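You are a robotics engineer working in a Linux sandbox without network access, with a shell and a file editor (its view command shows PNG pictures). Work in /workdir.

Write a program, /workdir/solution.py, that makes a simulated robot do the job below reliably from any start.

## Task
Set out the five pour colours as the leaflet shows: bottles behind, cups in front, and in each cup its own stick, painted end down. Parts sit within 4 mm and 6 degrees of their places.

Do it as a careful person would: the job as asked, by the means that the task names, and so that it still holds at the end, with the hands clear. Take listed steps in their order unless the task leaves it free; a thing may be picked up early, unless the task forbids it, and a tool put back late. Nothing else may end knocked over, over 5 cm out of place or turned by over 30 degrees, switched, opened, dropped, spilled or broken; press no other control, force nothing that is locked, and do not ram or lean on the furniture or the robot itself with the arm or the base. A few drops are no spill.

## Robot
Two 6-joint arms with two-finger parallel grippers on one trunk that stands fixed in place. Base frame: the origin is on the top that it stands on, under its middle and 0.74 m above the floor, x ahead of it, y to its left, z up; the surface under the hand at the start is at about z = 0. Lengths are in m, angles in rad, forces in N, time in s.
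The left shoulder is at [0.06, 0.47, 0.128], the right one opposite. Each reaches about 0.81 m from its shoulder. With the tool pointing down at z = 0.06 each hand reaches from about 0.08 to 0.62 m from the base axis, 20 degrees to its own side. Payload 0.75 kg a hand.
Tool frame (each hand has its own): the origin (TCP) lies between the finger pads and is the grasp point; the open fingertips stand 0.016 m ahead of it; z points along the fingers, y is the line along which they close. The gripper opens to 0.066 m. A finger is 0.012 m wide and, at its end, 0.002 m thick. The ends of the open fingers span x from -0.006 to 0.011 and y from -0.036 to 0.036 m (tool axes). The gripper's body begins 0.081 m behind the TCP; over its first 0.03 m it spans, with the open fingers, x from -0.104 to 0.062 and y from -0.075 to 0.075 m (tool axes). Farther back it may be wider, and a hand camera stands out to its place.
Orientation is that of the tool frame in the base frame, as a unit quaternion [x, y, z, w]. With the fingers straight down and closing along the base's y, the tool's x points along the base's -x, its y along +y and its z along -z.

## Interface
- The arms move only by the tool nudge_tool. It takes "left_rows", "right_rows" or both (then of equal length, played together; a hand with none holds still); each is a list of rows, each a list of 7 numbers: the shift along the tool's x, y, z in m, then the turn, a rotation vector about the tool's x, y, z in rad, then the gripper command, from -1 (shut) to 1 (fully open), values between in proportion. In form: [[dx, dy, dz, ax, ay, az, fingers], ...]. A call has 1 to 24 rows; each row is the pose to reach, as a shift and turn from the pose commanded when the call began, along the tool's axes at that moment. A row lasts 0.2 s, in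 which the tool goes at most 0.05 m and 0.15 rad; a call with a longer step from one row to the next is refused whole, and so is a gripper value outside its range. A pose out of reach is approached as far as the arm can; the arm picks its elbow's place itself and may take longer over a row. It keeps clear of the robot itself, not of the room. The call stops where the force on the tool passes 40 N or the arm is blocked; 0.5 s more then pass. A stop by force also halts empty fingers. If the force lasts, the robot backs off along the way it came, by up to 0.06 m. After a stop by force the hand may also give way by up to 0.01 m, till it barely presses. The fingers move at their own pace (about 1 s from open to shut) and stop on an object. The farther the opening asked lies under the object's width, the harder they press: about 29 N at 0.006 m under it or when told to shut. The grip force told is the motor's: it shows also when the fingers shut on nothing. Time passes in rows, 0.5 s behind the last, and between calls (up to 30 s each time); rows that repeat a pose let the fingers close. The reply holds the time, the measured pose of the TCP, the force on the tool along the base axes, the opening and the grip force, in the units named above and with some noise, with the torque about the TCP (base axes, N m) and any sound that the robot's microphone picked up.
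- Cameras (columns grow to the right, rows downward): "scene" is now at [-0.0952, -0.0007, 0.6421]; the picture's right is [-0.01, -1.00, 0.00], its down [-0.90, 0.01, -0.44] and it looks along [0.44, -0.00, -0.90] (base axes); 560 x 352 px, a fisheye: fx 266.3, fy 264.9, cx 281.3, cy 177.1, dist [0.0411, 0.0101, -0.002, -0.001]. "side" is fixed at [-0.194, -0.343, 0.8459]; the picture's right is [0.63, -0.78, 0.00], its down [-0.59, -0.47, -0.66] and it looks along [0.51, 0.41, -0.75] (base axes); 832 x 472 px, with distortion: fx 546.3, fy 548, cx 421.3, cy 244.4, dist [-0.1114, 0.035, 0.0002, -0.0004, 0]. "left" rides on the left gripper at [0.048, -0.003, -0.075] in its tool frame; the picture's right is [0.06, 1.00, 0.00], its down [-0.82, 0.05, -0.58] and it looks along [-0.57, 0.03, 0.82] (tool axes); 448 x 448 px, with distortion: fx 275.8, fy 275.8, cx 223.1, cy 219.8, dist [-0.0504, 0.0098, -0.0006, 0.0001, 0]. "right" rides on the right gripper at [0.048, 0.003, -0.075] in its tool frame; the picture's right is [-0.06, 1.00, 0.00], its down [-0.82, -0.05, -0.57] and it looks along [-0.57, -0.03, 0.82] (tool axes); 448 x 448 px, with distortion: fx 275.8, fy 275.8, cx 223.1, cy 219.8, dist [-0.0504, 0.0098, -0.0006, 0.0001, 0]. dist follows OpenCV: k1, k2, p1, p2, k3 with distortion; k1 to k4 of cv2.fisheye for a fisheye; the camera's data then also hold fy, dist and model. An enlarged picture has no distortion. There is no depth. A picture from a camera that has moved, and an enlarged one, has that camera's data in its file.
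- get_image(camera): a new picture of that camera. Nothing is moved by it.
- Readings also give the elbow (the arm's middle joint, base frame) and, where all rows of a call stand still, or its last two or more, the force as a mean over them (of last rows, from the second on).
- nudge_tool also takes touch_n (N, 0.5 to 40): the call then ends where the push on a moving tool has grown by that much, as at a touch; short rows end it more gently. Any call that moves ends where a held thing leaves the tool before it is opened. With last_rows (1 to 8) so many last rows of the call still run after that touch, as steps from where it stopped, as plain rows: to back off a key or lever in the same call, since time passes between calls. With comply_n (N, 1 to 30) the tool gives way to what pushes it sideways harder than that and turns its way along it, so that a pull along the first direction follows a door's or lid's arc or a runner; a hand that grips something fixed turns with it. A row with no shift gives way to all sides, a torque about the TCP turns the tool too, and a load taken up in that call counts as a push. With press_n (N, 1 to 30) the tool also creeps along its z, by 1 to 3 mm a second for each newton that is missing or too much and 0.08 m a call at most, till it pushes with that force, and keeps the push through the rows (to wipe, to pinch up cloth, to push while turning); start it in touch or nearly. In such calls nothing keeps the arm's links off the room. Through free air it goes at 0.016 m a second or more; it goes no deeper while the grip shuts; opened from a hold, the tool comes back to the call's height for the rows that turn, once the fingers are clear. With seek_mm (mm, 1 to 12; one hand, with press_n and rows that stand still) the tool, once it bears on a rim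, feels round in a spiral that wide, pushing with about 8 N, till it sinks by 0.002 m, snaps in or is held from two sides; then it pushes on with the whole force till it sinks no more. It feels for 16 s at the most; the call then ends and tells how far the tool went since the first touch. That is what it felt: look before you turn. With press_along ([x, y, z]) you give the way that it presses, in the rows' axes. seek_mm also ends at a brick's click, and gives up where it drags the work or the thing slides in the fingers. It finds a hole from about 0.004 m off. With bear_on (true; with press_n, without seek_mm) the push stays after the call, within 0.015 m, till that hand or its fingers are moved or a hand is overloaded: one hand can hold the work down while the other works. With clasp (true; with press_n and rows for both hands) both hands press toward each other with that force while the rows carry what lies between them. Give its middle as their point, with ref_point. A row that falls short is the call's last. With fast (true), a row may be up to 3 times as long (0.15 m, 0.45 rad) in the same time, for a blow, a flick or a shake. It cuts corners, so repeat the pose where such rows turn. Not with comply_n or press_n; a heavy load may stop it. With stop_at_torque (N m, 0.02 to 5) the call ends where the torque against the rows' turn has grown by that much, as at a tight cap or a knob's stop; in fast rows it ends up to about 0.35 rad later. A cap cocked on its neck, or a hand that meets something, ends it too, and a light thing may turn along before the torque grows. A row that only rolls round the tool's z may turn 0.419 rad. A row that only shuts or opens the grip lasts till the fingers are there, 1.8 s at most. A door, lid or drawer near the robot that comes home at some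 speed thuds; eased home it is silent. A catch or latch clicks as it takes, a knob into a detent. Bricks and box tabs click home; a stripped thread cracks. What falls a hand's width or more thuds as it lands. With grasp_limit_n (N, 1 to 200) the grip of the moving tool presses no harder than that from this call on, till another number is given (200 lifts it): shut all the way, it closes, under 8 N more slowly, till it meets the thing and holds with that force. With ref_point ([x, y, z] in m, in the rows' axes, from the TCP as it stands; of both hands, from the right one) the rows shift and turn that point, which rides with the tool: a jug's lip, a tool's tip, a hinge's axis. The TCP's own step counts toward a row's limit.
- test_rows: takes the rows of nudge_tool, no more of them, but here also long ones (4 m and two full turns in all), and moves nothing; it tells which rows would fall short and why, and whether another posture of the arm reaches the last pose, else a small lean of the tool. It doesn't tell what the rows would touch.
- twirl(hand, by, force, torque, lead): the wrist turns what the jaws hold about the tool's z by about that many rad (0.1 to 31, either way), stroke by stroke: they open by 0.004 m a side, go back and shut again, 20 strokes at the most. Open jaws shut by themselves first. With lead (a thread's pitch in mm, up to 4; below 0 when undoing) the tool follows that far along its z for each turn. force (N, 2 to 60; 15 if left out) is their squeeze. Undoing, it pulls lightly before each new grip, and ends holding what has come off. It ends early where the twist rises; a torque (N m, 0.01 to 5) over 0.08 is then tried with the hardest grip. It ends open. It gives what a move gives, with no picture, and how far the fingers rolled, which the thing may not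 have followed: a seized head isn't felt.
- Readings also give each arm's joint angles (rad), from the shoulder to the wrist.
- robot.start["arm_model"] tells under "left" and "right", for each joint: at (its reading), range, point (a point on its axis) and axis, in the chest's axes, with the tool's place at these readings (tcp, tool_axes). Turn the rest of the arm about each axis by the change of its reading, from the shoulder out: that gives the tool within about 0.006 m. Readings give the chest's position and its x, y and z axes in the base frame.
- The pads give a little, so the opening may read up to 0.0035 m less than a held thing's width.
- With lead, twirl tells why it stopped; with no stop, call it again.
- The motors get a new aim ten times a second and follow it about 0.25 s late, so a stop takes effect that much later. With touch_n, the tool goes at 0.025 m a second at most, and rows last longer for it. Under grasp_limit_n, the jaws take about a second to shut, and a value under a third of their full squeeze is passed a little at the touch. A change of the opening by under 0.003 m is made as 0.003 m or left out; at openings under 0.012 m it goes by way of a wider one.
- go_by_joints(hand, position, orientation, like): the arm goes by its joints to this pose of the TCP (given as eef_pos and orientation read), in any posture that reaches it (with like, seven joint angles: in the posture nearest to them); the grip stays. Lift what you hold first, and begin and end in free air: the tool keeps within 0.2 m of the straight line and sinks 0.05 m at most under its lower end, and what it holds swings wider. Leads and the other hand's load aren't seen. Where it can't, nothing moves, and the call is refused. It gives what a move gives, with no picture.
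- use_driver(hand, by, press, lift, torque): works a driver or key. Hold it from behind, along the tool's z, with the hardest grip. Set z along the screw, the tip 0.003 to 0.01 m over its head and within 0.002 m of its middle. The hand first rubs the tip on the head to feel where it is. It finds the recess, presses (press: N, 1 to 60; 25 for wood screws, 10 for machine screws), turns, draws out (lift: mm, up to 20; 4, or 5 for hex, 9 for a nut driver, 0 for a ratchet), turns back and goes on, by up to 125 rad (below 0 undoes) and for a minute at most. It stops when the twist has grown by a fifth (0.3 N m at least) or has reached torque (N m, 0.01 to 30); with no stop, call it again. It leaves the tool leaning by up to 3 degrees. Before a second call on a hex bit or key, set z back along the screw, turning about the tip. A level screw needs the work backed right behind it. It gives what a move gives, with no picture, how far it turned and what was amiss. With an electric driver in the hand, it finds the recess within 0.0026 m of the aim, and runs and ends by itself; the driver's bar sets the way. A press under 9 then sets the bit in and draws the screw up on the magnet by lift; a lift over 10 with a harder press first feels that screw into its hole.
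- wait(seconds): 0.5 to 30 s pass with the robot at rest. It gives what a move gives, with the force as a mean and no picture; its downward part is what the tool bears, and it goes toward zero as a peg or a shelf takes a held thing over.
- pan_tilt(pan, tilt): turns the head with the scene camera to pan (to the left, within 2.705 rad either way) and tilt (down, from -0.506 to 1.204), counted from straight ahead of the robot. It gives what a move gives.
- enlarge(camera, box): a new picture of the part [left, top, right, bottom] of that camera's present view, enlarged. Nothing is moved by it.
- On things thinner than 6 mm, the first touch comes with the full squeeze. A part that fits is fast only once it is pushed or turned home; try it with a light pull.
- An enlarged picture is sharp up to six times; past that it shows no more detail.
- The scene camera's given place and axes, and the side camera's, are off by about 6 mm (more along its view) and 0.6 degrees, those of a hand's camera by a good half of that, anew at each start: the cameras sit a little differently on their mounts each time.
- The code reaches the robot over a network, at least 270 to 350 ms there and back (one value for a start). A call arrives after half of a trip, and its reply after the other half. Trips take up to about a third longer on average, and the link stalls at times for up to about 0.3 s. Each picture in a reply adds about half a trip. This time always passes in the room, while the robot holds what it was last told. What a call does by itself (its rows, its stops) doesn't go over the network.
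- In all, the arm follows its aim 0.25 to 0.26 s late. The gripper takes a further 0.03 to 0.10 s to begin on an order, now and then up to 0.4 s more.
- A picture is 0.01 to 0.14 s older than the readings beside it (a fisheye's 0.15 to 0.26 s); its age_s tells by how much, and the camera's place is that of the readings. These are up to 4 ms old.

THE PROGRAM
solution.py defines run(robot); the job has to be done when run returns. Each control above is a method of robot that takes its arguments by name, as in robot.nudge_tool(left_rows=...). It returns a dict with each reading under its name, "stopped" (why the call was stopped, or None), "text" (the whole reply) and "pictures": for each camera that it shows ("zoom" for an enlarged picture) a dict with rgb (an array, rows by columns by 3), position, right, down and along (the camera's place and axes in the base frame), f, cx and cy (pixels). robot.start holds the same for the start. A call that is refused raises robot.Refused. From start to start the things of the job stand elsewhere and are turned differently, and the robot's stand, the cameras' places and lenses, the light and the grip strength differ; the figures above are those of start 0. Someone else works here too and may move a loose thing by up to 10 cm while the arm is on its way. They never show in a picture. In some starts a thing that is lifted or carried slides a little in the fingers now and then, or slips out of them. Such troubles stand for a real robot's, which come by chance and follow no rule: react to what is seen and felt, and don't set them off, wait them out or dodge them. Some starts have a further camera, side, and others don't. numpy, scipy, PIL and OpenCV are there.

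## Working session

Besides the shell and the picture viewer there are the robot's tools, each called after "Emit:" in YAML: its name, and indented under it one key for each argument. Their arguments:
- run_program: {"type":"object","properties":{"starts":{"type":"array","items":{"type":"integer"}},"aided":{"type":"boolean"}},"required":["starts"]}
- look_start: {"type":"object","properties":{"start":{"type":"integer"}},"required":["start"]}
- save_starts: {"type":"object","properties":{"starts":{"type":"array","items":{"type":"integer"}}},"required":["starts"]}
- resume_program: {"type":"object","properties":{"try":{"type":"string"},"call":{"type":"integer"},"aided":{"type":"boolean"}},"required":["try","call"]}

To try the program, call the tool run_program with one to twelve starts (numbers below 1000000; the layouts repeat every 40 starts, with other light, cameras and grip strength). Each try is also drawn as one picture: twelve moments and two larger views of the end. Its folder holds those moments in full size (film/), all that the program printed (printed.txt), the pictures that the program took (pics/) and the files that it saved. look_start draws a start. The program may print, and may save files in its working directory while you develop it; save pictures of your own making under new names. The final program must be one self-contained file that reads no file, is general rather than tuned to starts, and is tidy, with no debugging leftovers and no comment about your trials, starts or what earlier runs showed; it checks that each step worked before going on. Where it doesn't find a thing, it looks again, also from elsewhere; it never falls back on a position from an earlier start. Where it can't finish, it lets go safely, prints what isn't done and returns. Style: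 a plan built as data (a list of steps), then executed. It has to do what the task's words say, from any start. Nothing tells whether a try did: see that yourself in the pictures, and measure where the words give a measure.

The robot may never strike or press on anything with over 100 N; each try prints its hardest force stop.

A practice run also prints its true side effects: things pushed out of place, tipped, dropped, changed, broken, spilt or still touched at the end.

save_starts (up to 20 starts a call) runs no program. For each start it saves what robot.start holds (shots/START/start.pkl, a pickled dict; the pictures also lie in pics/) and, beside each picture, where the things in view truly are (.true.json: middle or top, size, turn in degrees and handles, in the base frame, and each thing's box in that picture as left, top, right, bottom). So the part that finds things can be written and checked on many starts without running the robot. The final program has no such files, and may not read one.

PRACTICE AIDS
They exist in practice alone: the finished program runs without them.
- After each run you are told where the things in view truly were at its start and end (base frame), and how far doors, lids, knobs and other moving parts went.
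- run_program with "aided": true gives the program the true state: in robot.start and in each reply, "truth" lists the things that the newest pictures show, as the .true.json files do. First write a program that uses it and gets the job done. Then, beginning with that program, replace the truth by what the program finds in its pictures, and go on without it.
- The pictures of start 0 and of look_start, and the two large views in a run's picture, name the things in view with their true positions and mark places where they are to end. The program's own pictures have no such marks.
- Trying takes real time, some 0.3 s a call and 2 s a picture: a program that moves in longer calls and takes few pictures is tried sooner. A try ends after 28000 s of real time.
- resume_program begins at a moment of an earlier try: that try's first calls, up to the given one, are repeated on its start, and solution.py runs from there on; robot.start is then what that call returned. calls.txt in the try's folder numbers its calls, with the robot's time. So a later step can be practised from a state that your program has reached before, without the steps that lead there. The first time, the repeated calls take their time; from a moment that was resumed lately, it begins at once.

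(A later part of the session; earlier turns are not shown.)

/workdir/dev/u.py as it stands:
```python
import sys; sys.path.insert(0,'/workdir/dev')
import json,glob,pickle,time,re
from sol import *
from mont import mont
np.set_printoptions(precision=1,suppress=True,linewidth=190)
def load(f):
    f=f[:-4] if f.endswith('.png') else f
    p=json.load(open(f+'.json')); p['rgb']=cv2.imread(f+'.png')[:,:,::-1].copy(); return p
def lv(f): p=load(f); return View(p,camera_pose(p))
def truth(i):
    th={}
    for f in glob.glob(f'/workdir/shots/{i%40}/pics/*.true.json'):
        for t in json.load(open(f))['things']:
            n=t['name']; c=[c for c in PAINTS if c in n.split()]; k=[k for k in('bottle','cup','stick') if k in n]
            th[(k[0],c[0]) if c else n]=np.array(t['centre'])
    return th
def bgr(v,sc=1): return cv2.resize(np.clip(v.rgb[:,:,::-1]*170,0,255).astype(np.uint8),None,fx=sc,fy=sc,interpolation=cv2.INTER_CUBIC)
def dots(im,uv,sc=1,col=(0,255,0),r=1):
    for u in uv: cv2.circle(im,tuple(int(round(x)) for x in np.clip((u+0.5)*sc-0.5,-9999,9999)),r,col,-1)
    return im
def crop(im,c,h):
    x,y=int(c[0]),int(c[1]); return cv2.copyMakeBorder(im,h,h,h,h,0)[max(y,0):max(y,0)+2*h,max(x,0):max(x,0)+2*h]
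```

```bash
cd /workdir; sed -n 1640,1826p solution.py
```

```text
            if norm(arm.miss(T)) > 0.05:
                self.travel(arm, T, 0.035)

    def prepare(self):
        self.park(*self.arms)
        if self.scene.order is None:
            self.scene.survey()
        for arm in self.arms:
            if len(arm.sightings) < 3:
                self.calibrate(arm)
                self.park(arm)
        if self.scene.lost():
            self.locate()
        self.scene.place_rack()
        return True

    def calibrate(self, arm):
        mounted = arm.find_fingers(arm.look())
        columns = apply(self.scene.tray, np.outer(steps(2, 1) * -PITCH, Y))
        for T in viewpoints(arm, columns, [0.15, 0.55], self.obstacles(arm), 9):
            self.travel(arm, T, 0.05)
            view = arm.look()
            mounted = mounted or arm.find_fingers(view)
            arm.learn(view, self.scene.tray, self.scene.loose_solids())
            if mounted and len(arm.sightings) >= 5:
                return
        if len(arm.sightings) < 3:
            raise Trouble(f"the {arm.side} hand's camera does not find the tray")

    # ---- looking

    def look_at_load(self, arm, view=None):
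        """Finds again how the thing sits in the fingers; gives None if it is hidden, else whether it is there."""
        thing, T = arm.load, arm.T
        if thing.kind == "stick":
            # A stick is edge-on to the hand's camera, so the head looks at it.
            view = self.head.zoom(apply(T @ arm.hold, Z * STICK_L / 2), 0.1)
            fit, least, enough = stick_in_hand(view, thing, T, centred(arm.hold), self.arm_solids()), 36, 0.6
        else:
            hands = gripper_solids(T, arm.width)[:-1]
            fit, least, enough = vessel_in_hand(view or arm.look(), thing, T, centred(arm.hold), hands), 24, 0.35
        if fit.visible < least:
            return None
        if fit.share > enough:
            arm.hold = inv(T) @ fit.T
        return fit.share > enough

    def find_hold(self, arm):
        """As look_at_load; but a stick that the head does not see is turned toward it for that and brought back."""
        seen, here = self.look_at_load(arm), arm.T
        if not seen and arm.load.kind == "stick":
            for T in itertools.islice(showings(arm, self.head.wide.eye, self.obstacles(arm)), 0, 21, 20):
                self.travel(arm, T)
                seen = self.look_at_load(arm)
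                if seen:
                    break
            self.travel(arm, here)
        return seen

    def check_hold(self, arm):
        if self.find_hold(arm) is False:
            raise Trouble(f"{arm.load} has shifted in the hand")

    def review(self):
        moved = self.scene.review(self.arm_solids())
        if moved:
            raise Trouble(f"{moved[0]} is not where it was")

    def look_down(self, spot):
        """A picture of that spot from above, by the nearer hand that can take one; or none."""
        for arm in sorted(self.arms, key=lambda arm: norm(spot - SHOULDERS[arm.side])):
            arm.opening = FULL_OPEN
            for T in viewpoints(arm, [spot], [-0.27, 0.1, 0.45], self.scene.solids(), 1):
                self.park(self.other(arm))
                self.travel(arm, T, 0.04)
                return [arm.look()]
        return []

    def locate(self):
        """Looks for what is lost: with the head, then from above where the head saw the like of it, then all over."""
        scene, hints = self.scene, []
        self.park(*self.arms)
        for pan, tilt in HEAD_POSES:
            if scene.lost():
                self.head.face(pan, tilt)
                hints = scene.accept(hints + scene.search(scene.sweep(), [SURE]), SURE)
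                scene.search_cups()
        self.head.face(*HEAD_POSES[0])
        best = {match.thing: match.view.on_level(match.uv, 0.02) for match in hints[::-1]}
        try:
            for spot in [*best.values(), *apply(scene.tray, LOOKOUTS)]:
                if scene.lost():
                    hints += scene.search(self.look_down(spot), [SURE])
        finally:
            scene.accept(hints, LIKELY)
            self.sought = scene.lost()
        self.park(*self.arms)

    # ---- skills

    def approach(self, arm, T, choice):
        arm.opening = choice.how.take
        self.travel(arm, T @ choice.grasp @ pose(-Z * choice.how.approach))

    def take(self, arm, thing, T, choice):
        """From the pose before it, closes in on the thing that is at T and shuts the fingers on it."""
        how, tool = choice.how, T @ choice.grasp
        arm.glide(tool @ pose(-Z * how.approach * 0.8), tool)
        arm.settle(tool, tool[:3, 2], 0.002)
        if norm(arm.miss(tool)) > 0.007:
            raise Trouble(f"the {arm.side} hand does not get to {thing}")
        if how.hover:
            arm.bear(T[:3, 0] * np.sign(T[:3, 0] @ tool[:3, 2]))
        arm.set_fingers(0, grasp_limit_n=how.squeeze)
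        if arm.empty:
            thing.T = None
        if arm.empty or abs(arm.width - how.width) > 0.007:
            raise Trouble(f"the fingers shut to {arm.width:.3f} m, which is not {thing}")
        arm.load, arm.hold, arm.how, thing.T = thing, centred(inv(arm.T) @ T), how, None

    def pick(self, thing, choice):
        arm = choice.arm
        self.park(self.other(arm))
        self.approach(arm, thing.T, choice)
        self.review()
        if thing.kind != "stick" or choice.how is LYING["stick"]:
            view = arm.look()
            thing.T = self.scene.measure(view, thing, thing.T, 0.012)
            if thing.T is None:
                self.scene.search([view], [SURE])
                raise Trouble(f"{thing} is not where it was")
        lift = lift_of(thing, thing.T)
        self.take(arm, thing, thing.T, choice)
        arm.glide(shifted(arm.T, lift))
        self.check_hold(arm)

    def release(self, arm):
        arm.load = None
        arm.set_fingers(max(arm.how.leave, min(arm.width + 0.016, FULL_OPEN)))
        arm.glide(arm.T @ pose(-Z * arm.how.approach))

    def leave(self, arm):
        """Lets go, and looks where a thing that stands has come to rest; one that lies may roll, and counts as lost."""
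        thing, T = arm.load, arm.T @ arm.hold
        self.release(arm)
        if lean_of(T) > 0.65:
            return
        if thing.kind != "stick":
            upright = pose(self.scene.floor(T[:3, 3]), swing(T[:3, 2], Z) @ T[:3, :3])
            thing.T = self.scene.measure(arm.look(), thing, upright, 0.004)
        elif self.scene.things["cup", thing.colour].T is not None:
            self.park(*self.arms)
            thing.T = self.scene.measure_in_cup(thing)

    def lower(self, arm, poses):
        """Takes the load down through these poses; tells whether it got to the last without bearing on something."""
        for T in poses:
            arm.glide(T)
            if arm.miss(T, arm.hold[:3, 3])[2] < -0.006:
                return False
        return True

    def place(self, arm, goal, grasp):
        """Sets the thing down at the goal; grasp tells from which side."""
        thing, target = arm.load, goal.T @ grasp @ arm.hold
        self.travel(arm, shifted(target @ inv(arm.hold), goal.way_in + 0.01 * Z))
        if thing.kind == "stick":
            self.check_hold(arm)
        for attempt in range(4):
            view = arm.look()
            if self.look_at_load(arm, view) is False and thing.kind != "stick":
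                raise Trouble(f"{thing} has shifted in the hand")
            arm.learn(view, self.scene.tray, self.scene.loose_solids() + thing.solids(arm.T @ arm.hold))
            T, foot = target @ inv(arm.hold), arm.hold[:3, 3]
            above = shifted(T, goal.way_in)
            if attempt and norm(arm.miss(above, foot)) < 0.004:
                break
            arm.glide(above)
        arm.settle(above, goal.way_in, 0.0018, foot)
        if not self.lower(arm, [shifted(T, goal.way_in / 2), T]) and lean_of(goal.T) < 0.8:
            raise Trouble(f"{thing} does not go down")
        if thing.kind == "stick":
            arm.settle(T, goal.way_in, 0.0013, foot)
        self.leave(arm)

    def straighten(self, stick, goal):
        """Takes a stick that rests askew in its cup by its top and moves it along the rim."""
```

```bash
cd /workdir/dev; cat dbg.py; cat ic5.py; cat yw7.py; cat st.py; cat build.py; ls ../runs/029_start* | head -30; nproc
```

```text
# ---- development recorder
import pickle, time, traceback, os, sys
np.set_printoptions(precision=1, suppress=True, linewidth=200)
LOG = open('log.txt', 'w'); REC = []; DEV = dict(calls=0, pic=0, truth={}, job=None, clock=0, t0=time.time())
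def say(*a):
    print('%d/%.0fs' % (DEV['calls'], DEV['clock']), *a, file=LOG, flush=True)
class Spy:
    def __init__(s, r):
        s.r = r; s.start = dict(r.start); s.Refused = r.Refused
        if r.start.get('clock', 0) > 1:
            s.start = dict(r.wait(seconds=0.5)); s.start['pictures'] = {c: r.get_image(camera=c)['pictures'][c] for c in ('left', 'right')}
        s.take(s.start)
    def take(s, reply):
        DEV['clock'] = reply.get('clock', DEV['clock'])
        t = reply.get('truth')
        if t is not None:
            t = t['things'] if isinstance(t, dict) and 'things' in t else t
            for x in t:
                n = x['name']; c = [c for c in PAINTS if c in n.split()]; k = [k for k in ('bottle', 'cup', 'stick') if k in n]
                DEV['truth'][(k[0], c[0]) if c else n] = dict(x, call=DEV['calls'])
            DEV.setdefault('first', dict(DEV['truth']))
    def __getattr__(s, name):
        def call(**k):
            DEV['calls'] += 1
            try: reply = DEV['chaos'](s.r, k) if name == 'nudge_tool' and 'chaos' in DEV else getattr(s.r, name)(**k)
            except s.r.Refused as e:
                say('REFUSED', name, e); raise
            s.take(reply)
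            for p in reply.get('pictures', {}).values(): p['call'] = DEV['calls']; DEV['last'] = p
            if reply.get('stopped') or 'out of reach' in reply.get('text', '') or 'sound' in reply.get('text', '').lower() or 'heard' in reply.get('text', '').lower(): say('REPLY', name, 'STOPPED', reply.get('stopped'), [l for l in reply['text'].split('\n') if not l.startswith(('left_', 'right_', 'chest', 'head', 'clock'))][:6].__repr__()[:500])
            DEV['reply'] = reply
            return reply
        return call
def to_mine():
    f = DEV.get('first', {}).get(('stick', 'teal'))
    if f is None or DEV['job'].scene.tray is None: return None
    return DEV['job'].scene.tray @ inv(pose([0.2965, 0.15 + round((f['centre'][1] - 0.037) / 0.05) * 0.05, 0]))
def versus(thing, T):
    t = DEV['truth'].get((thing.kind, thing.colour)); C = to_mine()
    if t is None or C is None or T is None: return ''
    h = dict(bottle=.052, cup=.035, stick=.057)[thing.kind]
    return 'err %s tilt %.1f/%s%s' % ((apply(T, Z * h) - apply(C, t['centre'])) * 1e3, np.degrees(lean_of(T)), t['tilt'], '' if t['call'] == DEV['calls'] else ' (old %d)' % t['call'])
_vinit = View.__init__
def vinit(s, picture, *a, **k):
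    _vinit(s, picture, *a, **k); s.picture = picture
View.__init__ = vinit
_fit = fit_outline
def fit_outline(view, outline, T, frame, spread, solids=(), reaches=(3, 2, 1.5)):
    f = _fit(view, outline, T, frame, spread, solids, reaches)
    who = getattr(outline, '__self__', None); name = outline.__name__ if who is None else who.kind + '_' + who.colour
    im = cv2.resize(np.asarray(view.picture['rgb'])[:, :, ::-1], None, fx=2, fy=2, interpolation=cv2.INTER_CUBIC).copy()
    for TT, col in ((T, (0, 0, 255)), (f.T, (0, 255, 0))):
        for u in project_outline(view, outline, TT, solids)[1]: cv2.circle(im, (int(u[0] * 2 + 1), int(u[1] * 2 + 1)), 1, col, -1)
    os.makedirs('fits', exist_ok=True); cv2.imwrite('fits/%03d_%s.jpg' % (view.picture.get('call', 0), name), im, [1, 85])
    say('   fit', name, f.matched, '%.2f' % f.share, 'moved', offset(T, f.T) * 1e3, versus(who, f.T) if who else '')
    return f
def keep(kind, view, **k):
    REC.append(dict(kind=kind, picture=view.picture, T=view.T.copy(), white=view.white, truth={a: dict(b) for a, b in DEV['truth'].items()}, C=to_mine(), tray=DEV['job'].scene.tray,
                    things={a: b.T for a, b in DEV['job'].scene.things.items()}, rack=DEV['job'].scene.rack, card=DEV['job'].scene.card, **k))
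def wrap_method(cls, name, before=None, after=None):
    f = getattr(cls, name, None)
    if f is None: return
    def g(s, *a, **k):
        if before: before(s, *a, **k)
        r = f(s, *a, **k)
        if after: after(r, s, *a, **k)
        return r
    setattr(cls, name, g)
def force(a): return np.array(DEV['reply'].get(a.side + '_ft_force', [0, 0, 0]))
wrap_method(Arm, 'glide', after=lambda r, s, *T, **k: say('      glide', s.side[0], offset(s.T, T[-1]) * 1e3, 'F', force(s), 'w %.1f' % (s.width * 1e3)))
wrap_method(Arm, 'settle', after=lambda r, s, T, *a, **k: say('      settle', s.side[0], offset(s.T, T) * 1e3, 'F', force(s), 'w %.1f' % (s.width * 1e3)))
wrap_method(Arm, 'bear', after=lambda r, s, *a: say('      bear', s.side[0], apply(s.T, [PAD_X, 0, 0.017]) * 1e3, 'F', force(s)))
wrap_method(Scene, 'measure_in_cup', after=lambda r, s, t, c=None: (r is not None or c is None) and say('   INCUP', t, c, None if r is None else (r[:3, 3] - (c or s.things['cup', t.colour]).T[:3, 3]) * 1e3, versus(t, r), DEV['truth'].get(('stick', t.colour), {}).get('yaw')))
wrap_method(Arm, 'set_fingers', after=lambda r, s, *a, **k: say('   fingers', s.side, '%.1f' % (s.width * 1e3), DEV['reply'].get(s.side + '_grip_force'), force(s)))
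def _lb(s, view, *a): DEV['before'] = s.T; keep('learn', view, side=s.side, q=s.q, mount=s.mount, tool=s.T)
wrap_method(Arm, 'learn', _lb, lambda r, s, *a: say('   learn', s.side, r, offset(DEV['before'], s.T) * 1e3, (s.faults * 1e3).round().astype(int).tolist()))
def _look(r, s):
    keep('look', r, side=s.side, q=s.q, mount=s.mount, tool=s.T, load=s.load and (s.load.kind, s.load.colour), hold=s.hold, width=s.width, reading=s.reading)
wrap_method(Arm, 'look', after=_look)
wrap_method(Head, 'zoom', after=lambda r, s, *a: keep('zoom', r, arms=[dict(T=x.T, q=x.q, load=x.load and (x.load.kind, x.load.colour), hold=x.hold, width=x.width) for x in DEV['job'].arms]))
wrap_method(Job, '__init__', before=lambda s, r: DEV.update(job=s))
wrap_method(Job, 'travel', after=lambda r, s, arm, T, *a: say('   travel', arm.side, arm.T[:3, 3] * 1e3, 'miss', offset(arm.T, T) * 1e3))
wrap_method(Job, 'carry_out', lambda s, st: s.is_done(st) or say('STEP', st, 'real %.0f' % (time.time() - DEV['t0'])))
wrap_method(Job, 'pick', lambda s, t, c: say(' PICK', c.arm.side, t, 'tilt %.0f cost %.1f' % (np.degrees(np.arctan2(-c.grasp[2, 0], -c.grasp[2, 2])), c.cost), t.T[:3, 3] * 1e3, versus(t, t.T)))
wrap_method(Job, 'place', lambda s, arm, g, *a: say(' PLACE', arm.side, arm.load, g.T[:3, 3] * 1e3))
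for _n in ('make_room', 'put_aside', 'secure', 'drag'): wrap_method(Job, _n, lambda s, a, _n=_n: say(' ' + _n.upper(), getattr(a, 'load', a)))
wrap_method(Job, 'straighten', lambda s, t, g: say(' STRAIGHTEN', t, 'seen %.1f' % -np.degrees(s.scene.askew(t) / STICK_REST[1]), 'true', DEV['truth'].get(('stick', t.colour), {}).get('yaw')), lambda r, s, t, g: say(' STRAIGHTENED', t, None if t.T is None else 'seen %.1f' % -np.degrees(s.scene.askew(t) / STICK_REST[1]), 'true', DEV['truth'].get(('stick', t.colour), {}).get('yaw'), DEV['truth'].get(('stick', t.colour), {}).get('tilt')))
wrap_method(Job, 'hand_over', lambda s, arm, *a: say(' HANDOVER', arm.side))
def _hb(s, arm, *a): DEV['hold'] = arm.hold
wrap_method(Job, 'look_at_load', _hb, lambda r, s, arm, *a: say('   hold', r, offset(DEV['hold'], arm.hold) * 1e3))
wrap_method(Scene, 'survey', after=lambda r, s: [say(s.order, s.tray[:3, 3] * 1e3)] + [say('  ', t, versus(t, t.T) if t.T is not None else None) for t in s.things.values()])
wrap_method(Scene, 'review', after=lambda r, s, *a: r and say('  REVIEW', [(str(t), versus(t, t.T)) for t in r]))
wrap_method(Job, 'locate', before=lambda s: DEV.update(lost=s.scene.lost()), after=lambda r, s: say('  LOCATE', [(str(t), None if t.T is None else (t.T[:3, 3] * 1e3, versus(t, t.T))) for t in DEV['lost']]))
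wrap_method(Job, 'recover', after=lambda r, s: say('  RECOVERED', [str(a.load) for a in s.arms]))
_tinit = Trouble.__init__
def tinit(s, *a):
    _tinit(s, *a); say('TROUBLE', *a)
Trouble.__init__ = tinit
_run = run
def _shut(s, arm):
    for i in range(2):
        arm.set_fingers(0, grasp_limit_n=20); arm.set_fingers(FULL_OPEN if i else 0.026)
if os.path.exists('/workdir/dev/shut.txt'): wrap_method(Job, 'calibrate', _shut)
def run(robot):
    try: _run(Spy(robot))
    except Exception:
        say(traceback.format_exc()); print(traceback.format_exc()[-500:])
    say('END real %.0f' % (time.time() - DEV['t0'])); print('calls', DEV['calls'], 'real %.0f' % (time.time() - DEV['t0']))
    pickle.dump(REC, open('rec.pkl', 'wb'))
# ---- state snapshots for resume_program: /workdir/dev/resume.txt names a state file
def _dump(s, st):
    d = dict(arms=[{k: ([tuple(x) for x in v] if k == 'sightings' else v) for k, v in vars(a).items() if k not in ('robot', 'load', 'how')} for a in s.arms],
             scene={k: v for k, v in vars(s.scene).items() if k not in ('head', 'things')}, things={k: t.T for k, t in s.scene.things.items()},
             mount=s.head.mount, first=DEV.get('first'), truth=DEV['truth'], calls=DEV['calls'])
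    os.makedirs('states', exist_ok=True); pickle.dump(d, open('states/%03d_%s_%s.pkl' % (DEV['calls'], st.kind, st.colour), 'wb'))
wrap_method(Job, 'carry_out', _dump)
_prepare = Job.prepare
def prepare(s):
    f = '/workdir/dev/resume.txt'
    if DEV['clock'] < 1 or not os.path.exists(f): return _prepare(s)
    d = pickle.load(open(open(f).read().strip(), 'rb'))
    for a, x in zip(s.arms, d['arms']): vars(a).update(x, anchored=False, mishaps=[]); a.note(s.robot.start); a.sightings = [Sighting(*y) for y in a.sightings]
    vars(s.scene).update(d['scene']); s.head.mount = d['mount']; DEV['calls'] = d['calls']
    if d['first']: DEV['first'] = d['first']; DEV['truth'] = d['truth']
    for k, T in d['things'].items(): s.scene.things[k].T = T
    s.head.look()
    return True
Job.prepare = prepare
from t2 import *
import sol
class H:
    def zoom(s,*a): return s.v
D=pickle.load(open('ic4.pkl','rb')); rows=[]; ims=[]
for d,call,c,there,e in D:
    sc=scene_of(e); sc.head=H(); v=sc.head.v=view(e); T=sc.measure_in_cup(sc.things['stick',c])
    if T is None: rows.append((there,None)); print(d,call,c,there,None) if there else 0; continue
    pts=grid([0],[-.003,0,.003],np.linspace(.078,.106,10)); uv=v.px(apply(T,pts)); hsv=sample(v.map('hsv'),uv)
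    rows.append((there,np.r_[np.median(hsv,0),hsv.std(0)],d,call,c))
pickle.dump(rows,open('ic5.pkl','wb'))
np.set_printoptions(precision=2)
for th in (True,False):
    A=np.array([r[1] for r in rows if r[0]==th and r[1] is not None]); print(th,len(A),sum(r[0]==th for r in rows)); print(np.percentile(A,[0,2,10,50,90,98,100],axis=0))
from u import *
import sol
R=[r for r in pickle.load(open('yw.pkl','rb')) if abs((r['t']['yaw']+90)%180-90)<25]
def az_of(L):
    p=L[:3,3]+L[:3,2]*(CUP_H-L[2,3])/L[2,2]
    return np.degrees(np.arctan2(-p[0],p[1]))
sol.STICK_REST[1]=0.0214
E=[]
for r in R:
    yaw=(r['t']['yaw']+90)%180-90
    view=View(r['picture'],r['T'],r['white']); tray=r['tray']
    cup=Thing('cup',r['c']); cup.T=r['things']['cup',r['c']]; stick=Thing('stick',r['c'])
    rm = fit_outline(view, cup.outline, cup.T, cup.T, [0.002] * 3 + [0.001] * 3, tray_solids(tray))
    out=[list(PAINTS).index(r['c']),yaw]
    foot, solids = pose(rm.T[:3, 3], tray[:3, :3]), cup.solids()[:1]
    heading, aside, lean = grid(steps(0.21, 0.03), steps(0.06, 0.03), STICK_LEAN + 0.03 + steps(0.06, 0.02)).T
    guesses = pose(R=about(Z, heading)) @ pose(sol.STICK_REST, about(Y, aside)) @ pose(-sol.STICK_REST) @ leaning_stick(lean)
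    T = snap(view, stick.outline, foot @ guesses, solids, 1)
    F=[fit_outline(view, stick.outline, T, T, sp, solids,re) for sp,re in (([0.002] * 3 + [0.02, 0.02, 0.1],(3,2,1.5)),([0.0005] * 3 + [0.005, 0.01, 0.05],(2,1.5)),([0.0003] * 3 + [0.003, 0.005, 0.03],(1.5,)),([0.001] * 3 + [0.01, 0.01, 0.03],(1.5,1.5)))]
    out+=[az_of(inv(foot)@x)-yaw for x in [T]+[f.T for f in F]]+[f.share*10 for f in F]
    E.append(out)
E=np.array(E); np.set_printoptions(precision=1,suppress=True,linewidth=200)
for i,c in enumerate(PAINTS):
    e=E[E[:,0]==i]; print(c[:4],e[:,2:].mean(0),e[:,2:7].std(0))
print('all ',E[:,2:].mean(0),E[:,2:7].std(0)); print(abs(E[:,2:7]).max(0),E[:,7:].min(0))
print([np.polyfit(E[:,1],E[:,i],1).round(2) for i in range(2,7)], set(np.shape(r['picture']['rgb']) for r in R), np.percentile([r['picture']['f'] for r in R],[0,50,100]))
# rebuild a Job offline from a run's state file
from off import *
def job_of(run,state):
    d=pickle.load(open(f'/workdir/runs/{run}/states/{state}.pkl','rb')); sc,arms,_=world(0)
    job=Job.__new__(Job); job.scene,job.arms,job.sought=sc,arms,[]
    for a,x in zip(arms,d['arms']): vars(a).update(x)
    vars(sc).update(d['scene'])
    for k,T in d['things'].items(): sc.things[k].T=T
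    return job
import glob,sys,os
D='/workdir/dev/'
def source(upto='99'):
    return '\n\n'.join(open(f).read().rstrip('\n')+'\n' for f in sorted(glob.glob(D+'src/*.py')) if os.path.basename(f)[:2]<=upto)
if __name__=='__main__':
    s=source(); open(D+'sol.py','w').write(s)
    if len(sys.argv)>1 and sys.argv[1]=='final': open('/workdir/solution.py','w').write(s)
    elif len(sys.argv)>1: open('/workdir/solution.py','w').write(s+'\n\n'+''.join(open(D+a+'.py').read()+'\n' for a in sys.argv[1:]))
../runs/029_start103:
calls.txt
film
film.png
fits
log.txt
pics
printed.txt
rec.pkl
solution.py
states

../runs/029_start104:
calls.txt
film
film.png
fits
log.txt
pics
printed.txt
rec.pkl
solution.py
states

../runs/029_start105:
calls.txt
film
film.png
fits
log.txt
2
```

```bash
cd /workdir/dev; cat src/20_view.py
```

```text
# ---------------------------------------------------------------- pictures

def sample(image, uv):
    flat = uv.reshape(-1, 2).astype(np.float32)
    padded = np.concatenate([flat, np.zeros((1024 - len(flat) % 1024, 2), np.float32)]).reshape(-1, 1024, 2)
    values = cv2.remap(image, padded, None, cv2.INTER_LINEAR, borderMode=cv2.BORDER_REPLICATE)
    return values.reshape((-1,) + image.shape[2:])[:len(flat)].reshape(uv.shape[:-1] + image.shape[2:])


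def ramp(value, middle, width):
    return np.clip(0.5 + (value - middle) / width, 0, 1)


def camera_pose(picture):
    u, _, vt = np.linalg.svd(np.array([picture["right"], picture["down"], picture["along"]], float).T)
    return pose(picture["position"], u @ vt)


class View:
    """A picture with its lens and pose, white-balanced so that the table is grey 1."""

    def __init__(self, picture, T, white=None):
        self.T = T
        self.f = np.array([picture["f"], picture.get("fy", picture["f"])], float)
        self.c = np.array([picture["cx"], picture["cy"]], float)
        self.lens, self.k = picture.get("model"), picture.get("dist")
        raw = np.asarray(picture["rgb"], np.float32)
        self.size = np.array(raw.shape[1::-1])
        self.white = self.table_colour(raw, white)
        self.rgb = raw / self.white
        self.maps = {}

    @property
    def eye(self):
        return self.T[:3, 3]

    def table_colour(self, raw, otherwise):
        uv = grid(np.arange(4, self.size[0], 8), np.arange(4, self.size[1], 8))
        ray = self.ray(uv)
        spot = self.eye - ray * self.eye[2] / np.minimum(ray[:, 2:], -1e-3)
        colours = raw[uv[:, 1], uv[:, 0]]
        grey = (colours.max(1) > 90) & (colours.min(1) > 0.76 * colours.max(1))
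        table = grey & (abs(spot[:, 0] - 0.3) < 0.27) & (abs(spot[:, 1]) < 0.6)
        if table.sum() > 200:
            return np.median(colours[table], 0)
        if otherwise is not None:
            return otherwise
        return np.median(colours[grey] if grey.any() else colours + 1, 0)

    def bend(self, xy):
        r2, k = (xy ** 2).sum(-1, keepdims=True), self.k
        if self.lens == "fisheye":
            r = np.sqrt(r2) + 1e-12
            t = np.arctan(r)
            return xy / r * t * (1 + k[0] * t ** 2 + k[1] * t ** 4 + k[2] * t ** 6 + k[3] * t ** 8)
        if self.lens is None:
            return xy
        r2, x, y = np.minimum(r2, 3), xy[..., :1], xy[..., 1:]
        skew = [2 * k[2] * x * y + k[3] * (r2 + 2 * x * x), k[2] * (r2 + 2 * y * y) + 2 * k[3] * x * y]
        return xy * (1 + k[0] * r2 + k[1] * r2 ** 2 + k[4] * r2 ** 3) + np.concatenate(skew, -1)

    def px(self, points):
        local = (np.asarray(points, float) - self.eye) @ self.T[:3, :3]
        return self.bend(local[..., :2] / np.maximum(local[..., 2:], 2e-3)) * self.f + self.c

    def ray(self, uv):
        bent = (np.asarray(uv, float) - self.c) / self.f
        xy = bent
        for _ in range(12 if self.lens else 0):
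            xy = xy + bent - self.bend(xy)
        return np.concatenate([xy, np.ones_like(xy[..., :1])], -1) @ self.T[:3, :3].T

    def on_level(self, uv, z):
        ray = self.ray(uv)
        return self.eye + ray * (z - self.eye[2]) / np.minimum(ray[..., 2:], -1e-3)

    def holds(self, uv, margin=3):
        return ((uv >= margin) & (uv <= self.size - 1 - margin)).all(-1)

    def scale(self, point):
        """Pixels to the metre at that point."""
        return self.f[0] / max((point - self.eye) @ self.T[:3, 2], 0.03)

    def map(self, name):
        if name not in self.maps:
            self.maps[name] = self.make_map(name)
        return self.maps[name]

    def make_map(self, name):
        if name == "soft":
            return cv2.GaussianBlur(self.rgb, (0, 0), 0.7)
        soft = self.map("soft")
        if name == "hsv":
            return cv2.cvtColor(soft, cv2.COLOR_RGB2HSV)
        if name == "light":
            return np.log((soft.min(2) + soft.mean(2)) / 2 + 0.13)
        if name == "any":
            return np.log(soft + 0.13) * 0.6
        if name == "dim":
            return -self.map("light")
        if name == "shade":
            return -np.minimum(soft.max(2), 0.7)
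        if name == "warm":
            return (soft[..., 0] - soft[..., 2]) / (soft[..., 0] + soft[..., 2] + 0.1)
        if name == "robot":
            dark = (soft.max(2) < 0.42) & (np.ptp(soft, axis=2) < 0.06)
            dark = cv2.morphologyEx(dark.astype(np.float32), cv2.MORPH_OPEN, np.ones((3, 3)))
            return cv2.dilate(cv2.morphologyEx(dark, cv2.MORPH_CLOSE, np.ones((7, 7))), np.ones((5, 5)))
        high, low = PAINTS[name].channels
        return (soft[..., high] - soft[..., low]) / (soft[..., high] + soft[..., low] + 0.1)

    def tint(self, hue, tolerance, least):
        h, s, v = self.map("hsv").transpose(2, 0, 1)
        near = 1 - ramp(abs((h - hue + 180) % 360 - 180), tolerance, 4)
        return near * ramp(s, least, 0.1) * ramp(s * v, 0.07, 0.04)

    def paint(self, colour):
        """How surely each pixel shows that paint."""
        if ("paint", colour) not in self.maps:
            self.maps["paint", colour] = np.max([self.tint(*tint) for tint in PAINTS[colour].tints], 0)
        return self.maps["paint", colour]

    def ridges(self, width):
        """Bright bands up to that many pixels wide."""
        size = int(2 * width + 5) | 1
        kernel = cv2.getStructuringElement(cv2.MORPH_ELLIPSE, (size, size))
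        return np.minimum(cv2.morphologyEx(self.map("light"), cv2.MORPH_TOPHAT, kernel), 0.3) * (1 - self.map("robot"))


# ---------------------------------------------------------------- fitting outlines to edges

# Points of an outline, its direction there, and the way across it in which the named map falls.
Edge = namedtuple("Edge", "points along across map")


class Fit(namedtuple("Fit", "T information matched visible")):
    @property
    def share(self):
        return self.matched / max(self.visible, 1)

    @property
    def merit(self):
        return self.matched - (self.visible - self.matched)


def hoop(z, radius, name, across, eye=None, side=0, n=48):
    """A circle round the axis; across is (outward, upward); side keeps the near (1) or far (-1) part."""
    points = circle(z, radius, n)
    outward = circle(0, 1, n)
    keep = np.ones(n, bool) if not side else side * (outward @ eye - radius) > 0
    return Edge(points[keep], np.cross(Z, outward)[keep], (across[0] * outward + across[1] * Z)[keep], name)


def bead(z, radius, thickness, eye):
    """Both borders of a round-edged rim as seen from the eye."""
    middle = hoop(z, radius, "any", (1, 0))
    across = unit(np.cross(middle.along, eye - middle.points))
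    return [middle._replace(points=middle.points + side * thickness * across, across=side * across) for side in (-1, 1)]


def line(start, end, across, name, n=10):
    points = np.linspace(start, end, n)
    return Edge(points, np.tile(unit(points[-1] - points[0]), (n, 1)), np.tile(across, (n, 1)), name)


def thickened(edge, thickness, eye):
    """The edge of a plate that is thick along x, moved to the face on which the eye sees it bound the plate."""
    behind = np.sign(((eye - edge.points) * edge.across).sum(1) * eye[0])
    return edge._replace(points=edge.points - np.outer(behind, X) * thickness / 2)


def flanks(low, high, name, eye, n=10):
    """The two lines that bound a cone from (z, radius) low to high, as seen from the eye."""
    slope = (high[1] - low[1]) / (high[0] - low[0])
    cosine = (low[1] + slope * (eye[2] - low[0])) / max(norm(eye[:2]), 1e-6)
    if abs(cosine) > 0.9:
        return []
    outward = [turn(Z * (np.arctan2(eye[1], eye[0]) + side * np.arccos(cosine))) @ X for side in (-1, 1)]
    return [line(o * low[1] + Z * low[0], o * high[1] + Z * high[0], o, name, n) for o in outward]


def unblocked(points, eye, solids):
    if not solids or not len(points):
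        return np.ones(len(points), bool)
    way = eye - points
    along = np.minimum(np.geomspace(0.004, 0.2, 26), 0.8 * norm(way)[:, None])
    return distance(points[:, None] + along[..., None] * unit(way)[:, None], solids).min(1) > 0


def project_outline(view, outline, T, solids):
    """The outline's visible points: model points, pixels, image normals and the names of their maps."""
    edges = outline(apply(inv(T), view.eye))
    points, along, across = (np.concatenate([edge[i] for edge in edges]) for i in range(3))
    names = np.concatenate([[edge.map] * len(edge.points) for edge in edges])
    uv = view.px(apply(T, points))
    normal = unit(view.px(apply(T, points + 1e-4 * along)) - uv)[:, ::-1] * [1, -1]
    normal *= np.sign(((view.px(apply(T, points + 1e-4 * across)) - uv) * normal).sum(1, keepdims=True))
    seen = view.holds(uv, 4) & ((sample(view.map("robot"), uv) < 0.2) | np.isin(names, ["any", "dim", "shade"]))
    seen[seen] = unblocked(apply(T, points[seen]), view.eye, solids)
    return points[seen], uv[seen], normal[seen], names[seen]


def fall(view, names, uv, normal, span=0.6):
    """How fast each point's map falls along its normal; uv may hold several places for each point."""
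    rate = np.zeros(uv.shape[:-1])
    for name in set(names):
        own = names == name
        step = normal[own, None] * span
        change = sample(view.map(name), uv[own] - step) - sample(view.map(name), uv[own] + step)
        rate[own] = norm(change) if name == "any" else change
    return rate * view.holds(uv)


def snap(view, outline, guesses, solids=(), span=0.6):
    """The guess at which the outline best lies on edges; the middle one is taken to show what is in sight."""
    points, _, normal, names = project_outline(view, outline, guesses[len(guesses) // 2], solids)
    if len(points) < 8:
        return guesses[len(guesses) // 2]
    uv = view.px(apply(guesses, points)).swapaxes(0, 1)
    return guesses[np.clip(fall(view, names, uv, normal, span), -0.03 * span, 0.1 * span).sum(0).argmax()]


def fit_outline(view, outline, T, frame, spread, solids=(), reaches=(3, 2, 1.5)):
    """Moves the outline onto the picture's edges; spread is the prior's, as shift and turn about frame."""
    start, six, prior = T, np.zeros(6), np.diag(1 / np.square(spread))
    for reach in reaches:
        points, uv, normal, names = project_outline(view, outline, T, solids)
        if len(points) < 8:
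            return Fit(T, prior, 0, len(points))
        across = steps(reach + 0.25, 0.25)
        places = uv[:, None] + across[:, None] * normal[:, None]
        beside = normal[:, None, ::-1] * [1, -1]
        rate = sum(fall(view, names, places + side * beside, normal) for side in (-1, 0, 1)) / 3
        peak = rate[:, 1:-1].argmax(1) + 1
        before, top, after = (rate[np.arange(len(peak)), peak + i] for i in (-1, 0, 1))
        found = uv + normal * (across[peak] + (before - after) / (8 * (before - 2 * top + after) - 1e-9))[:, None]
        strength = np.clip(top / 0.05, 0, 1) ** 2 * (top > 0.012) * (top >= before) * (top >= after)
        found[strength == 0] = uv[strength == 0]

        def miss(motion):
            return ((view.px(apply(frame @ twist(motion) @ inv(frame) @ start, points)) - found) * normal).sum(1)

        for _ in range(4):
            misses = miss(six)
            J = np.stack([(miss(six + d) - misses) / 1e-6 for d in np.eye(6) * 1e-6], 1)
            weight = strength / (1 + (3 * misses / reach) ** 2) * min(1, 40 / (strength.sum() + 1e-6)) / 0.3 ** 2
            information = J.T @ (weight[:, None] * J) + prior
            six = six - np.linalg.solve(information, J.T @ (weight * misses) + prior @ six)
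        T = frame @ twist(six) @ inv(frame) @ start
    return Fit(T, information, int(((abs(miss(six)) < 0.9) & (strength > 0)).sum()), len(points))
```

```bash
cd /workdir/dev; cat u.py; cat t2.py | head -30; cat yw.py | head -40; ls -la ../runs/*/rec.pkl | awk '{s+=$5} END {print NR, s/1e9}'; df -h /workdir | tail -1; cat src/50_arm.py
```

```text
import sys; sys.path.insert(0,'/workdir/dev')
import json,glob,pickle,time,re
from sol import *
from mont import mont
np.set_printoptions(precision=1,suppress=True,linewidth=190)
def load(f):
    f=f[:-4] if f.endswith('.png') else f
    p=json.load(open(f+'.json')); p['rgb']=cv2.imread(f+'.png')[:,:,::-1].copy(); return p
def lv(f): p=load(f); return View(p,camera_pose(p))
def truth(i):
    th={}
    for f in glob.glob(f'/workdir/shots/{i%40}/pics/*.true.json'):
        for t in json.load(open(f))['things']:
            n=t['name']; c=[c for c in PAINTS if c in n.split()]; k=[k for k in('bottle','cup','stick') if k in n]
            th[(k[0],c[0]) if c else n]=np.array(t['centre'])
    return th
def bgr(v,sc=1): return cv2.resize(np.clip(v.rgb[:,:,::-1]*170,0,255).astype(np.uint8),None,fx=sc,fy=sc,interpolation=cv2.INTER_CUBIC)
def dots(im,uv,sc=1,col=(0,255,0),r=1):
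    for u in uv: cv2.circle(im,tuple(int(round(x)) for x in np.clip((u+0.5)*sc-0.5,-9999,9999)),r,col,-1)
    return im
def crop(im,c,h):
    x,y=int(c[0]),int(c[1]); return cv2.copyMakeBorder(im,h,h,h,h,0)[max(y,0):max(y,0)+2*h,max(x,0):max(x,0)+2*h]
from t3 import *
from st import *
def scene_of(e):
    sc=Scene(None); sc.tray,sc.rack,sc.card=e['tray'],e['rack'],e['card']
    for k,T in e['things'].items(): sc.things[k].T=T
    return sc
def view(e): return View(e['picture'],e['T'],e['white'])
if __name__=='__main__':
  R=pickle.load(open('/workdir/runs/023_start34/rec.pkl','rb'))
  for e in [e for e in R if e['kind']=='zoom'][4:7]:
    sc=scene_of(e); print(e['picture']['call'],[(str(m.thing),round(float(m.score),2),m.T[:3,3]*1e3) for m in sc.matches(view(e),'gold',list(sc.things.values()),False)])
from u import *
import sol,glob,os
class H:
    def zoom(s,*a): return s.v
rows=[]
for d in sorted(glob.glob('/workdir/runs/02[2345]_*')):
    if not os.path.exists(d+'/rec.pkl'): continue
    R={e['picture'].get('call'):e for e in pickle.load(open(d+'/rec.pkl','rb')) if e['kind']=='zoom'}
    seen=set()
    for l in open(d+'/log.txt'):
        if 'INCUP' not in l or '(old' in l: continue
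        call=int(l.split('/')[0]); c=l.split()[3]
        if call not in R or l.split()[5]!='None': continue
        e=R[call]; t=e['truth'].get(('stick',c))
        if t is None or t['call']!=call or not 20<t['tilt']<34: continue
        key=(c,tuple(t['centre']),t['yaw'])
        if key in seen: continue
        seen.add(key)
        rows.append(dict(d=os.path.basename(d),call=call,c=c,picture=e['picture'],T=e['T'],white=e['white'],tray=e['tray'],things=e['things'],t=t,cup=e['truth'][('cup',c)],C=e['C']))
pickle.dump(rows,open('yw.pkl','wb')); print(len(rows))
79 10.5868
/dev/vda        252G   22G   60G  27% /
# ---------------------------------------------------------------- an arm

# Spread of the faults that set the true tool off its reading: base pose, joint zeros, tool pose.
FAULT_SPREAD = np.array([12, 12, 8, 10, 10, 15, 12, 12, 12, 60, 60, 60, 1.5, 1.5, 3, 5, 5, 5]) * 1e-3
Sighting = namedtuple("Sighting", "q camera covariance")


def slack(side, q):
    """Command less reading at which each joint comes to rest in that posture, going down and going up."""
    elbow, wrist, T = chain(side, q)
    lever = norm((elbow / 4 + wrist / 2 + T[:3, 3] / 4 - SHOULDERS[side])[:2])
    return np.array([[-2.3, 1.5 - 85 * lever, -16, -3, -3, -2.8], [2.4, 3.1 - 20 * lever, -3, 2, 1.5, 2.8]]) * 1e-3


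class Arm:
    """Moves in true poses: it learns its faults from sightings of the tray and leads its joints by their slack."""

    def __init__(self, robot, side):
        self.robot, self.side = robot, side
        self.faults, self.sightings, self.mishaps = np.zeros(18), [], []
        self.opening, self.load, self.hold, self.how = FULL_OPEN, None, None, None
        self.note(robot.start)
        self.command, self.anchored, self.white = self.reading, False, None
        self.mount = inv(self.reading) @ camera_pose(robot.start["pictures"][side])

    def note(self, reply):
        R = Rotation.from_quat(reply[f"{self.side}_orientation"]).as_matrix()
        self.reading = pose(reply[f"{self.side}_eef_pos"], R)
        self.q = posture(self.side, self.reading)
        self.width, force = reply[f"{self.side}_grip_width"], reply[f"{self.side}_grip_force"]
        self.empty = self.width < (0.0004 if force > 2 else 0.004)

    def pose_at(self, q, faults=None):
        base, zeros, tool = np.split(self.faults if faults is None else faults, 3)
        return twist(base) @ chain(self.side, q + zeros)[2] @ twist(tool)

    def joints_for(self, T):
        base, zeros, tool = np.split(self.faults, 3)
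        return posture(self.side, inv(twist(base)) @ T @ inv(twist(tool))) - zeros

    @property
    def T(self):
        return self.pose_at(self.q)

    def solids(self, q=None):
        """The arm without its load, as it stands or in the posture q."""
        q = self.q if q is None else q
        (elbow, wrist, _), T = chain(self.side, q), self.pose_at(q)
        links = [rod(SHOULDERS[self.side], elbow, 0.05), rod(elbow, wrist, 0.035), cylinder(T, -0.23, -0.135, 0.037)]
        return links + gripper_solids(T, self.width)

    def spheres(self):
        """The hand and what it holds, in tool axes."""
        parts = [hand_spheres(max(self.width, self.opening))]
        if self.load:
            held = self.load.spheres()
            parts.append(np.c_[apply(self.hold, held[:, :3]), held[:, 3]])
        return np.concatenate(parts)

    def clearance(self, q, spheres, solids):
        """The gap that hand and forearm keep in each of these postures."""
        elbow, wrist, reading = chain(self.side, q)
        forearm = np.linspace(elbow, wrist, 7, axis=-2)
        hand = distance(apply(self.pose_at(q), spheres[:, :3]), solids + plinth(self.side)) - spheres[:, 3]
        return np.min([hand.min(-1), distance(forearm, solids).min(-1) - 0.04, guard_gap(self.side, reading)], 0)

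    # ---- moving

    def anchor(self):
        """Rows count from the commanded pose, which is known again after a move by joints."""
        T = chain(self.side, self.q + slack(self.side, self.q).mean(0))[2]
        try:
            self.note(self.robot.go_by_joints(hand=self.side, position=T[:3, 3].tolist(),
                                              orientation=Rotation.from_matrix(T[:3, :3]).as_quat().tolist()))
            self.command, self.anchored = T, True
        except self.robot.Refused:
            pass

    def send(self, commands, **options):
        poses = [self.command]
        for T in commands:
            start, step = poses[-1], offset(poses[-1], T)
            parts = int(max(norm(step[:3]) / 0.048, norm(step[3:]) / 0.125)) + 1
            poses += [between(start, T, (i + 1) / parts) for i in range(parts)]
        for batch in np.array_split(np.array(poses[1:]), (len(poses) + 14) // 16):
            local = inv(self.command) @ batch
            fingers = np.full(len(batch), np.clip(2 * self.opening / FULL_OPEN - 1, -1, 1))
            rows = np.c_[local[:, :3, 3], turn_of(local[:, :3, :3]), fingers]
            reply = self.robot.nudge_tool(**{f"{self.side}_rows": rows.tolist()}, **options)
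            self.note(reply)
            self.command = batch[-1]
            if reply["stopped"] or "out of reach" in reply["text"]:
                self.command, self.anchored = self.reading, False
                raise Trouble(f"the {self.side} arm stopped: {reply['stopped'] or 'the pose is out of its reach'}")
            if self.load and self.empty:
                raise Trouble(f"{self.load} has slipped out of the {self.side} hand")

    def follow(self, path):
        """Goes through these postures, with each joint's command ahead of it by its slack."""
        if not self.anchored:
            self.anchor()
        at, aim, aims = self.q, posture(self.side, self.command), []
        for goal in path:
            down, up = slack(self.side, goal)
            moving, lead = abs(goal - at) > 0.0004, np.where(goal > at, up, down)
            if not aims:
                aims.append(np.where(moving, at + lead, aim))
            at, aim = np.where(moving, goal, at), np.where(moving, goal + lead, aim)
            aims.append(aim)
        self.send(chain(self.side, np.array(aims + [aim]))[2])
        self.anchored = self.anchored and norm((self.q - path[-1]) * JOINT_LEVERS) < 0.008

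    def glide(self, *poses):
        """Goes from one pose to the next in straight lines."""
        way = []
        for start, end in zip([self.T, *poses], poses):
            gap = offset(start, end)
            n = int(max(norm(gap[:3]) / 0.007, norm(gap[3:]) / 0.06)) + 1
            way += [between(start, end, (i + 1) / n) for i in range(n)]
        path = self.joints_for(np.array(way))
        if leeway(path).min() < min(-0.1, leeway(self.q) - 0.01):
            raise Trouble(f"the {self.side} arm is at the end of its reach")
        self.follow(path)

    def miss(self, T, point=np.zeros(3)):
        """How far that point of the tool is from where T would have it."""
        return apply(T, point) - apply(self.T, point)

    def settle(self, T, onward, tolerance, point=np.zeros(3)):
        """Takes up what is left of the miss; along the direction onward, twice the tolerance will do."""
        goal = aim = self.joints_for(T)
        for _ in range(3):
            miss = self.miss(T, point)
            if norm(np.cross(miss, unit(onward))) < tolerance and norm(miss) < 2 * tolerance:
                return
            aim = aim + (goal - self.q) / 3
            self.follow([aim])

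    def set_fingers(self, opening, **options):
        self.opening = opening
        self.send([self.command], **options)

    def bear(self, down, shift=np.zeros(3)):
        """Feels along that direction till the fingertips bear lightly, and keeps that push through the shift."""
        way = np.linspace(0 * shift, shift, 6 + int(norm(shift) / 0.006))
        self.send(shifted(self.command, way), press_n=4, press_along=(down @ self.command[:3, :3]).tolist())
        self.anchored = False

    # ---- seeing

    def look(self):
        view = View(self.robot.get_image(camera=self.side)["pictures"][self.side], self.T @ self.mount, self.white)
        self.white = view.white
        return view

    def find_fingers(self, view):
        """Sets the camera's mount by the open fingertips in its picture."""
        view.T = self.mount
        shifts = grid(steps(0.013, 0.0006), steps(0.013, 0.0006), steps(0.018, 0.002)) @ self.mount[:3, :3].T
        T = snap(view, finger_outline, pose(shifts), span=1.5)
        fit = fit_outline(view, finger_outline, T, pose(view.eye), [0.005] * 3 + [0.006] * 3, reaches=(8, 5, 3, 2, 1.5))
        if fit.share > 0.85:
            self.mount = inv(fit.T) @ self.mount
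        view.T = self.T @ self.mount
        return fit.share > 0.85

    def learn(self, view, tray, solids):
        """Refits the arm's faults with this picture of the tray; tells whether the tray was recognised."""
        doubt = [0.2, 0.06, 0.04, 0.03, 0.016][min(len(self.sightings), 4)]
        hand = pose(self.T[:3, 3])
        swings = Rotation.from_rotvec(grid(*[steps(doubt, min(doubt / 4, 0.016))] * 3)).as_matrix()
        guesses = hand @ pose(R=swings) @ inv(hand) @ tray
        rings = ring_middles()
        rings = rings[unblocked(apply(tray, rings), view.eye, solids)]
        fit = fit_outline(view, tray_outline, best_on_rings(view, guesses, rings), hand,
                          [0.01] * 3 + [0.04] * 3, solids, reaches=(7, 5, 3, 2, 1.5))
        if fit.matched < 70 or fit.share < 0.55:
            return False
        self.sightings.append(Sighting(self.q, tray @ inv(fit.T) @ view.T, inv(fit.information)))
        q, cameras, covariances = (np.array(column) for column in zip(*self.sightings))
        noise = np.diag(np.square([0.0005] * 3 + [0.002] * 3)) * np.r_[np.ones(len(q) - 1), 0.04][:, None, None]
        weights = inv(np.linalg.cholesky(covariances + noise))

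        def misses(scaled):
            gaps = offset(self.pose_at(q, scaled * FAULT_SPREAD), cameras @ inv(self.mount))
            return np.r_[(weights @ gaps[..., None]).ravel(), scaled]

        self.faults = least_squares(misses, self.faults / FAULT_SPREAD, loss="soft_l1", f_scale=2.5).x * FAULT_SPREAD
        view.T = self.T @ self.mount
        return True
```

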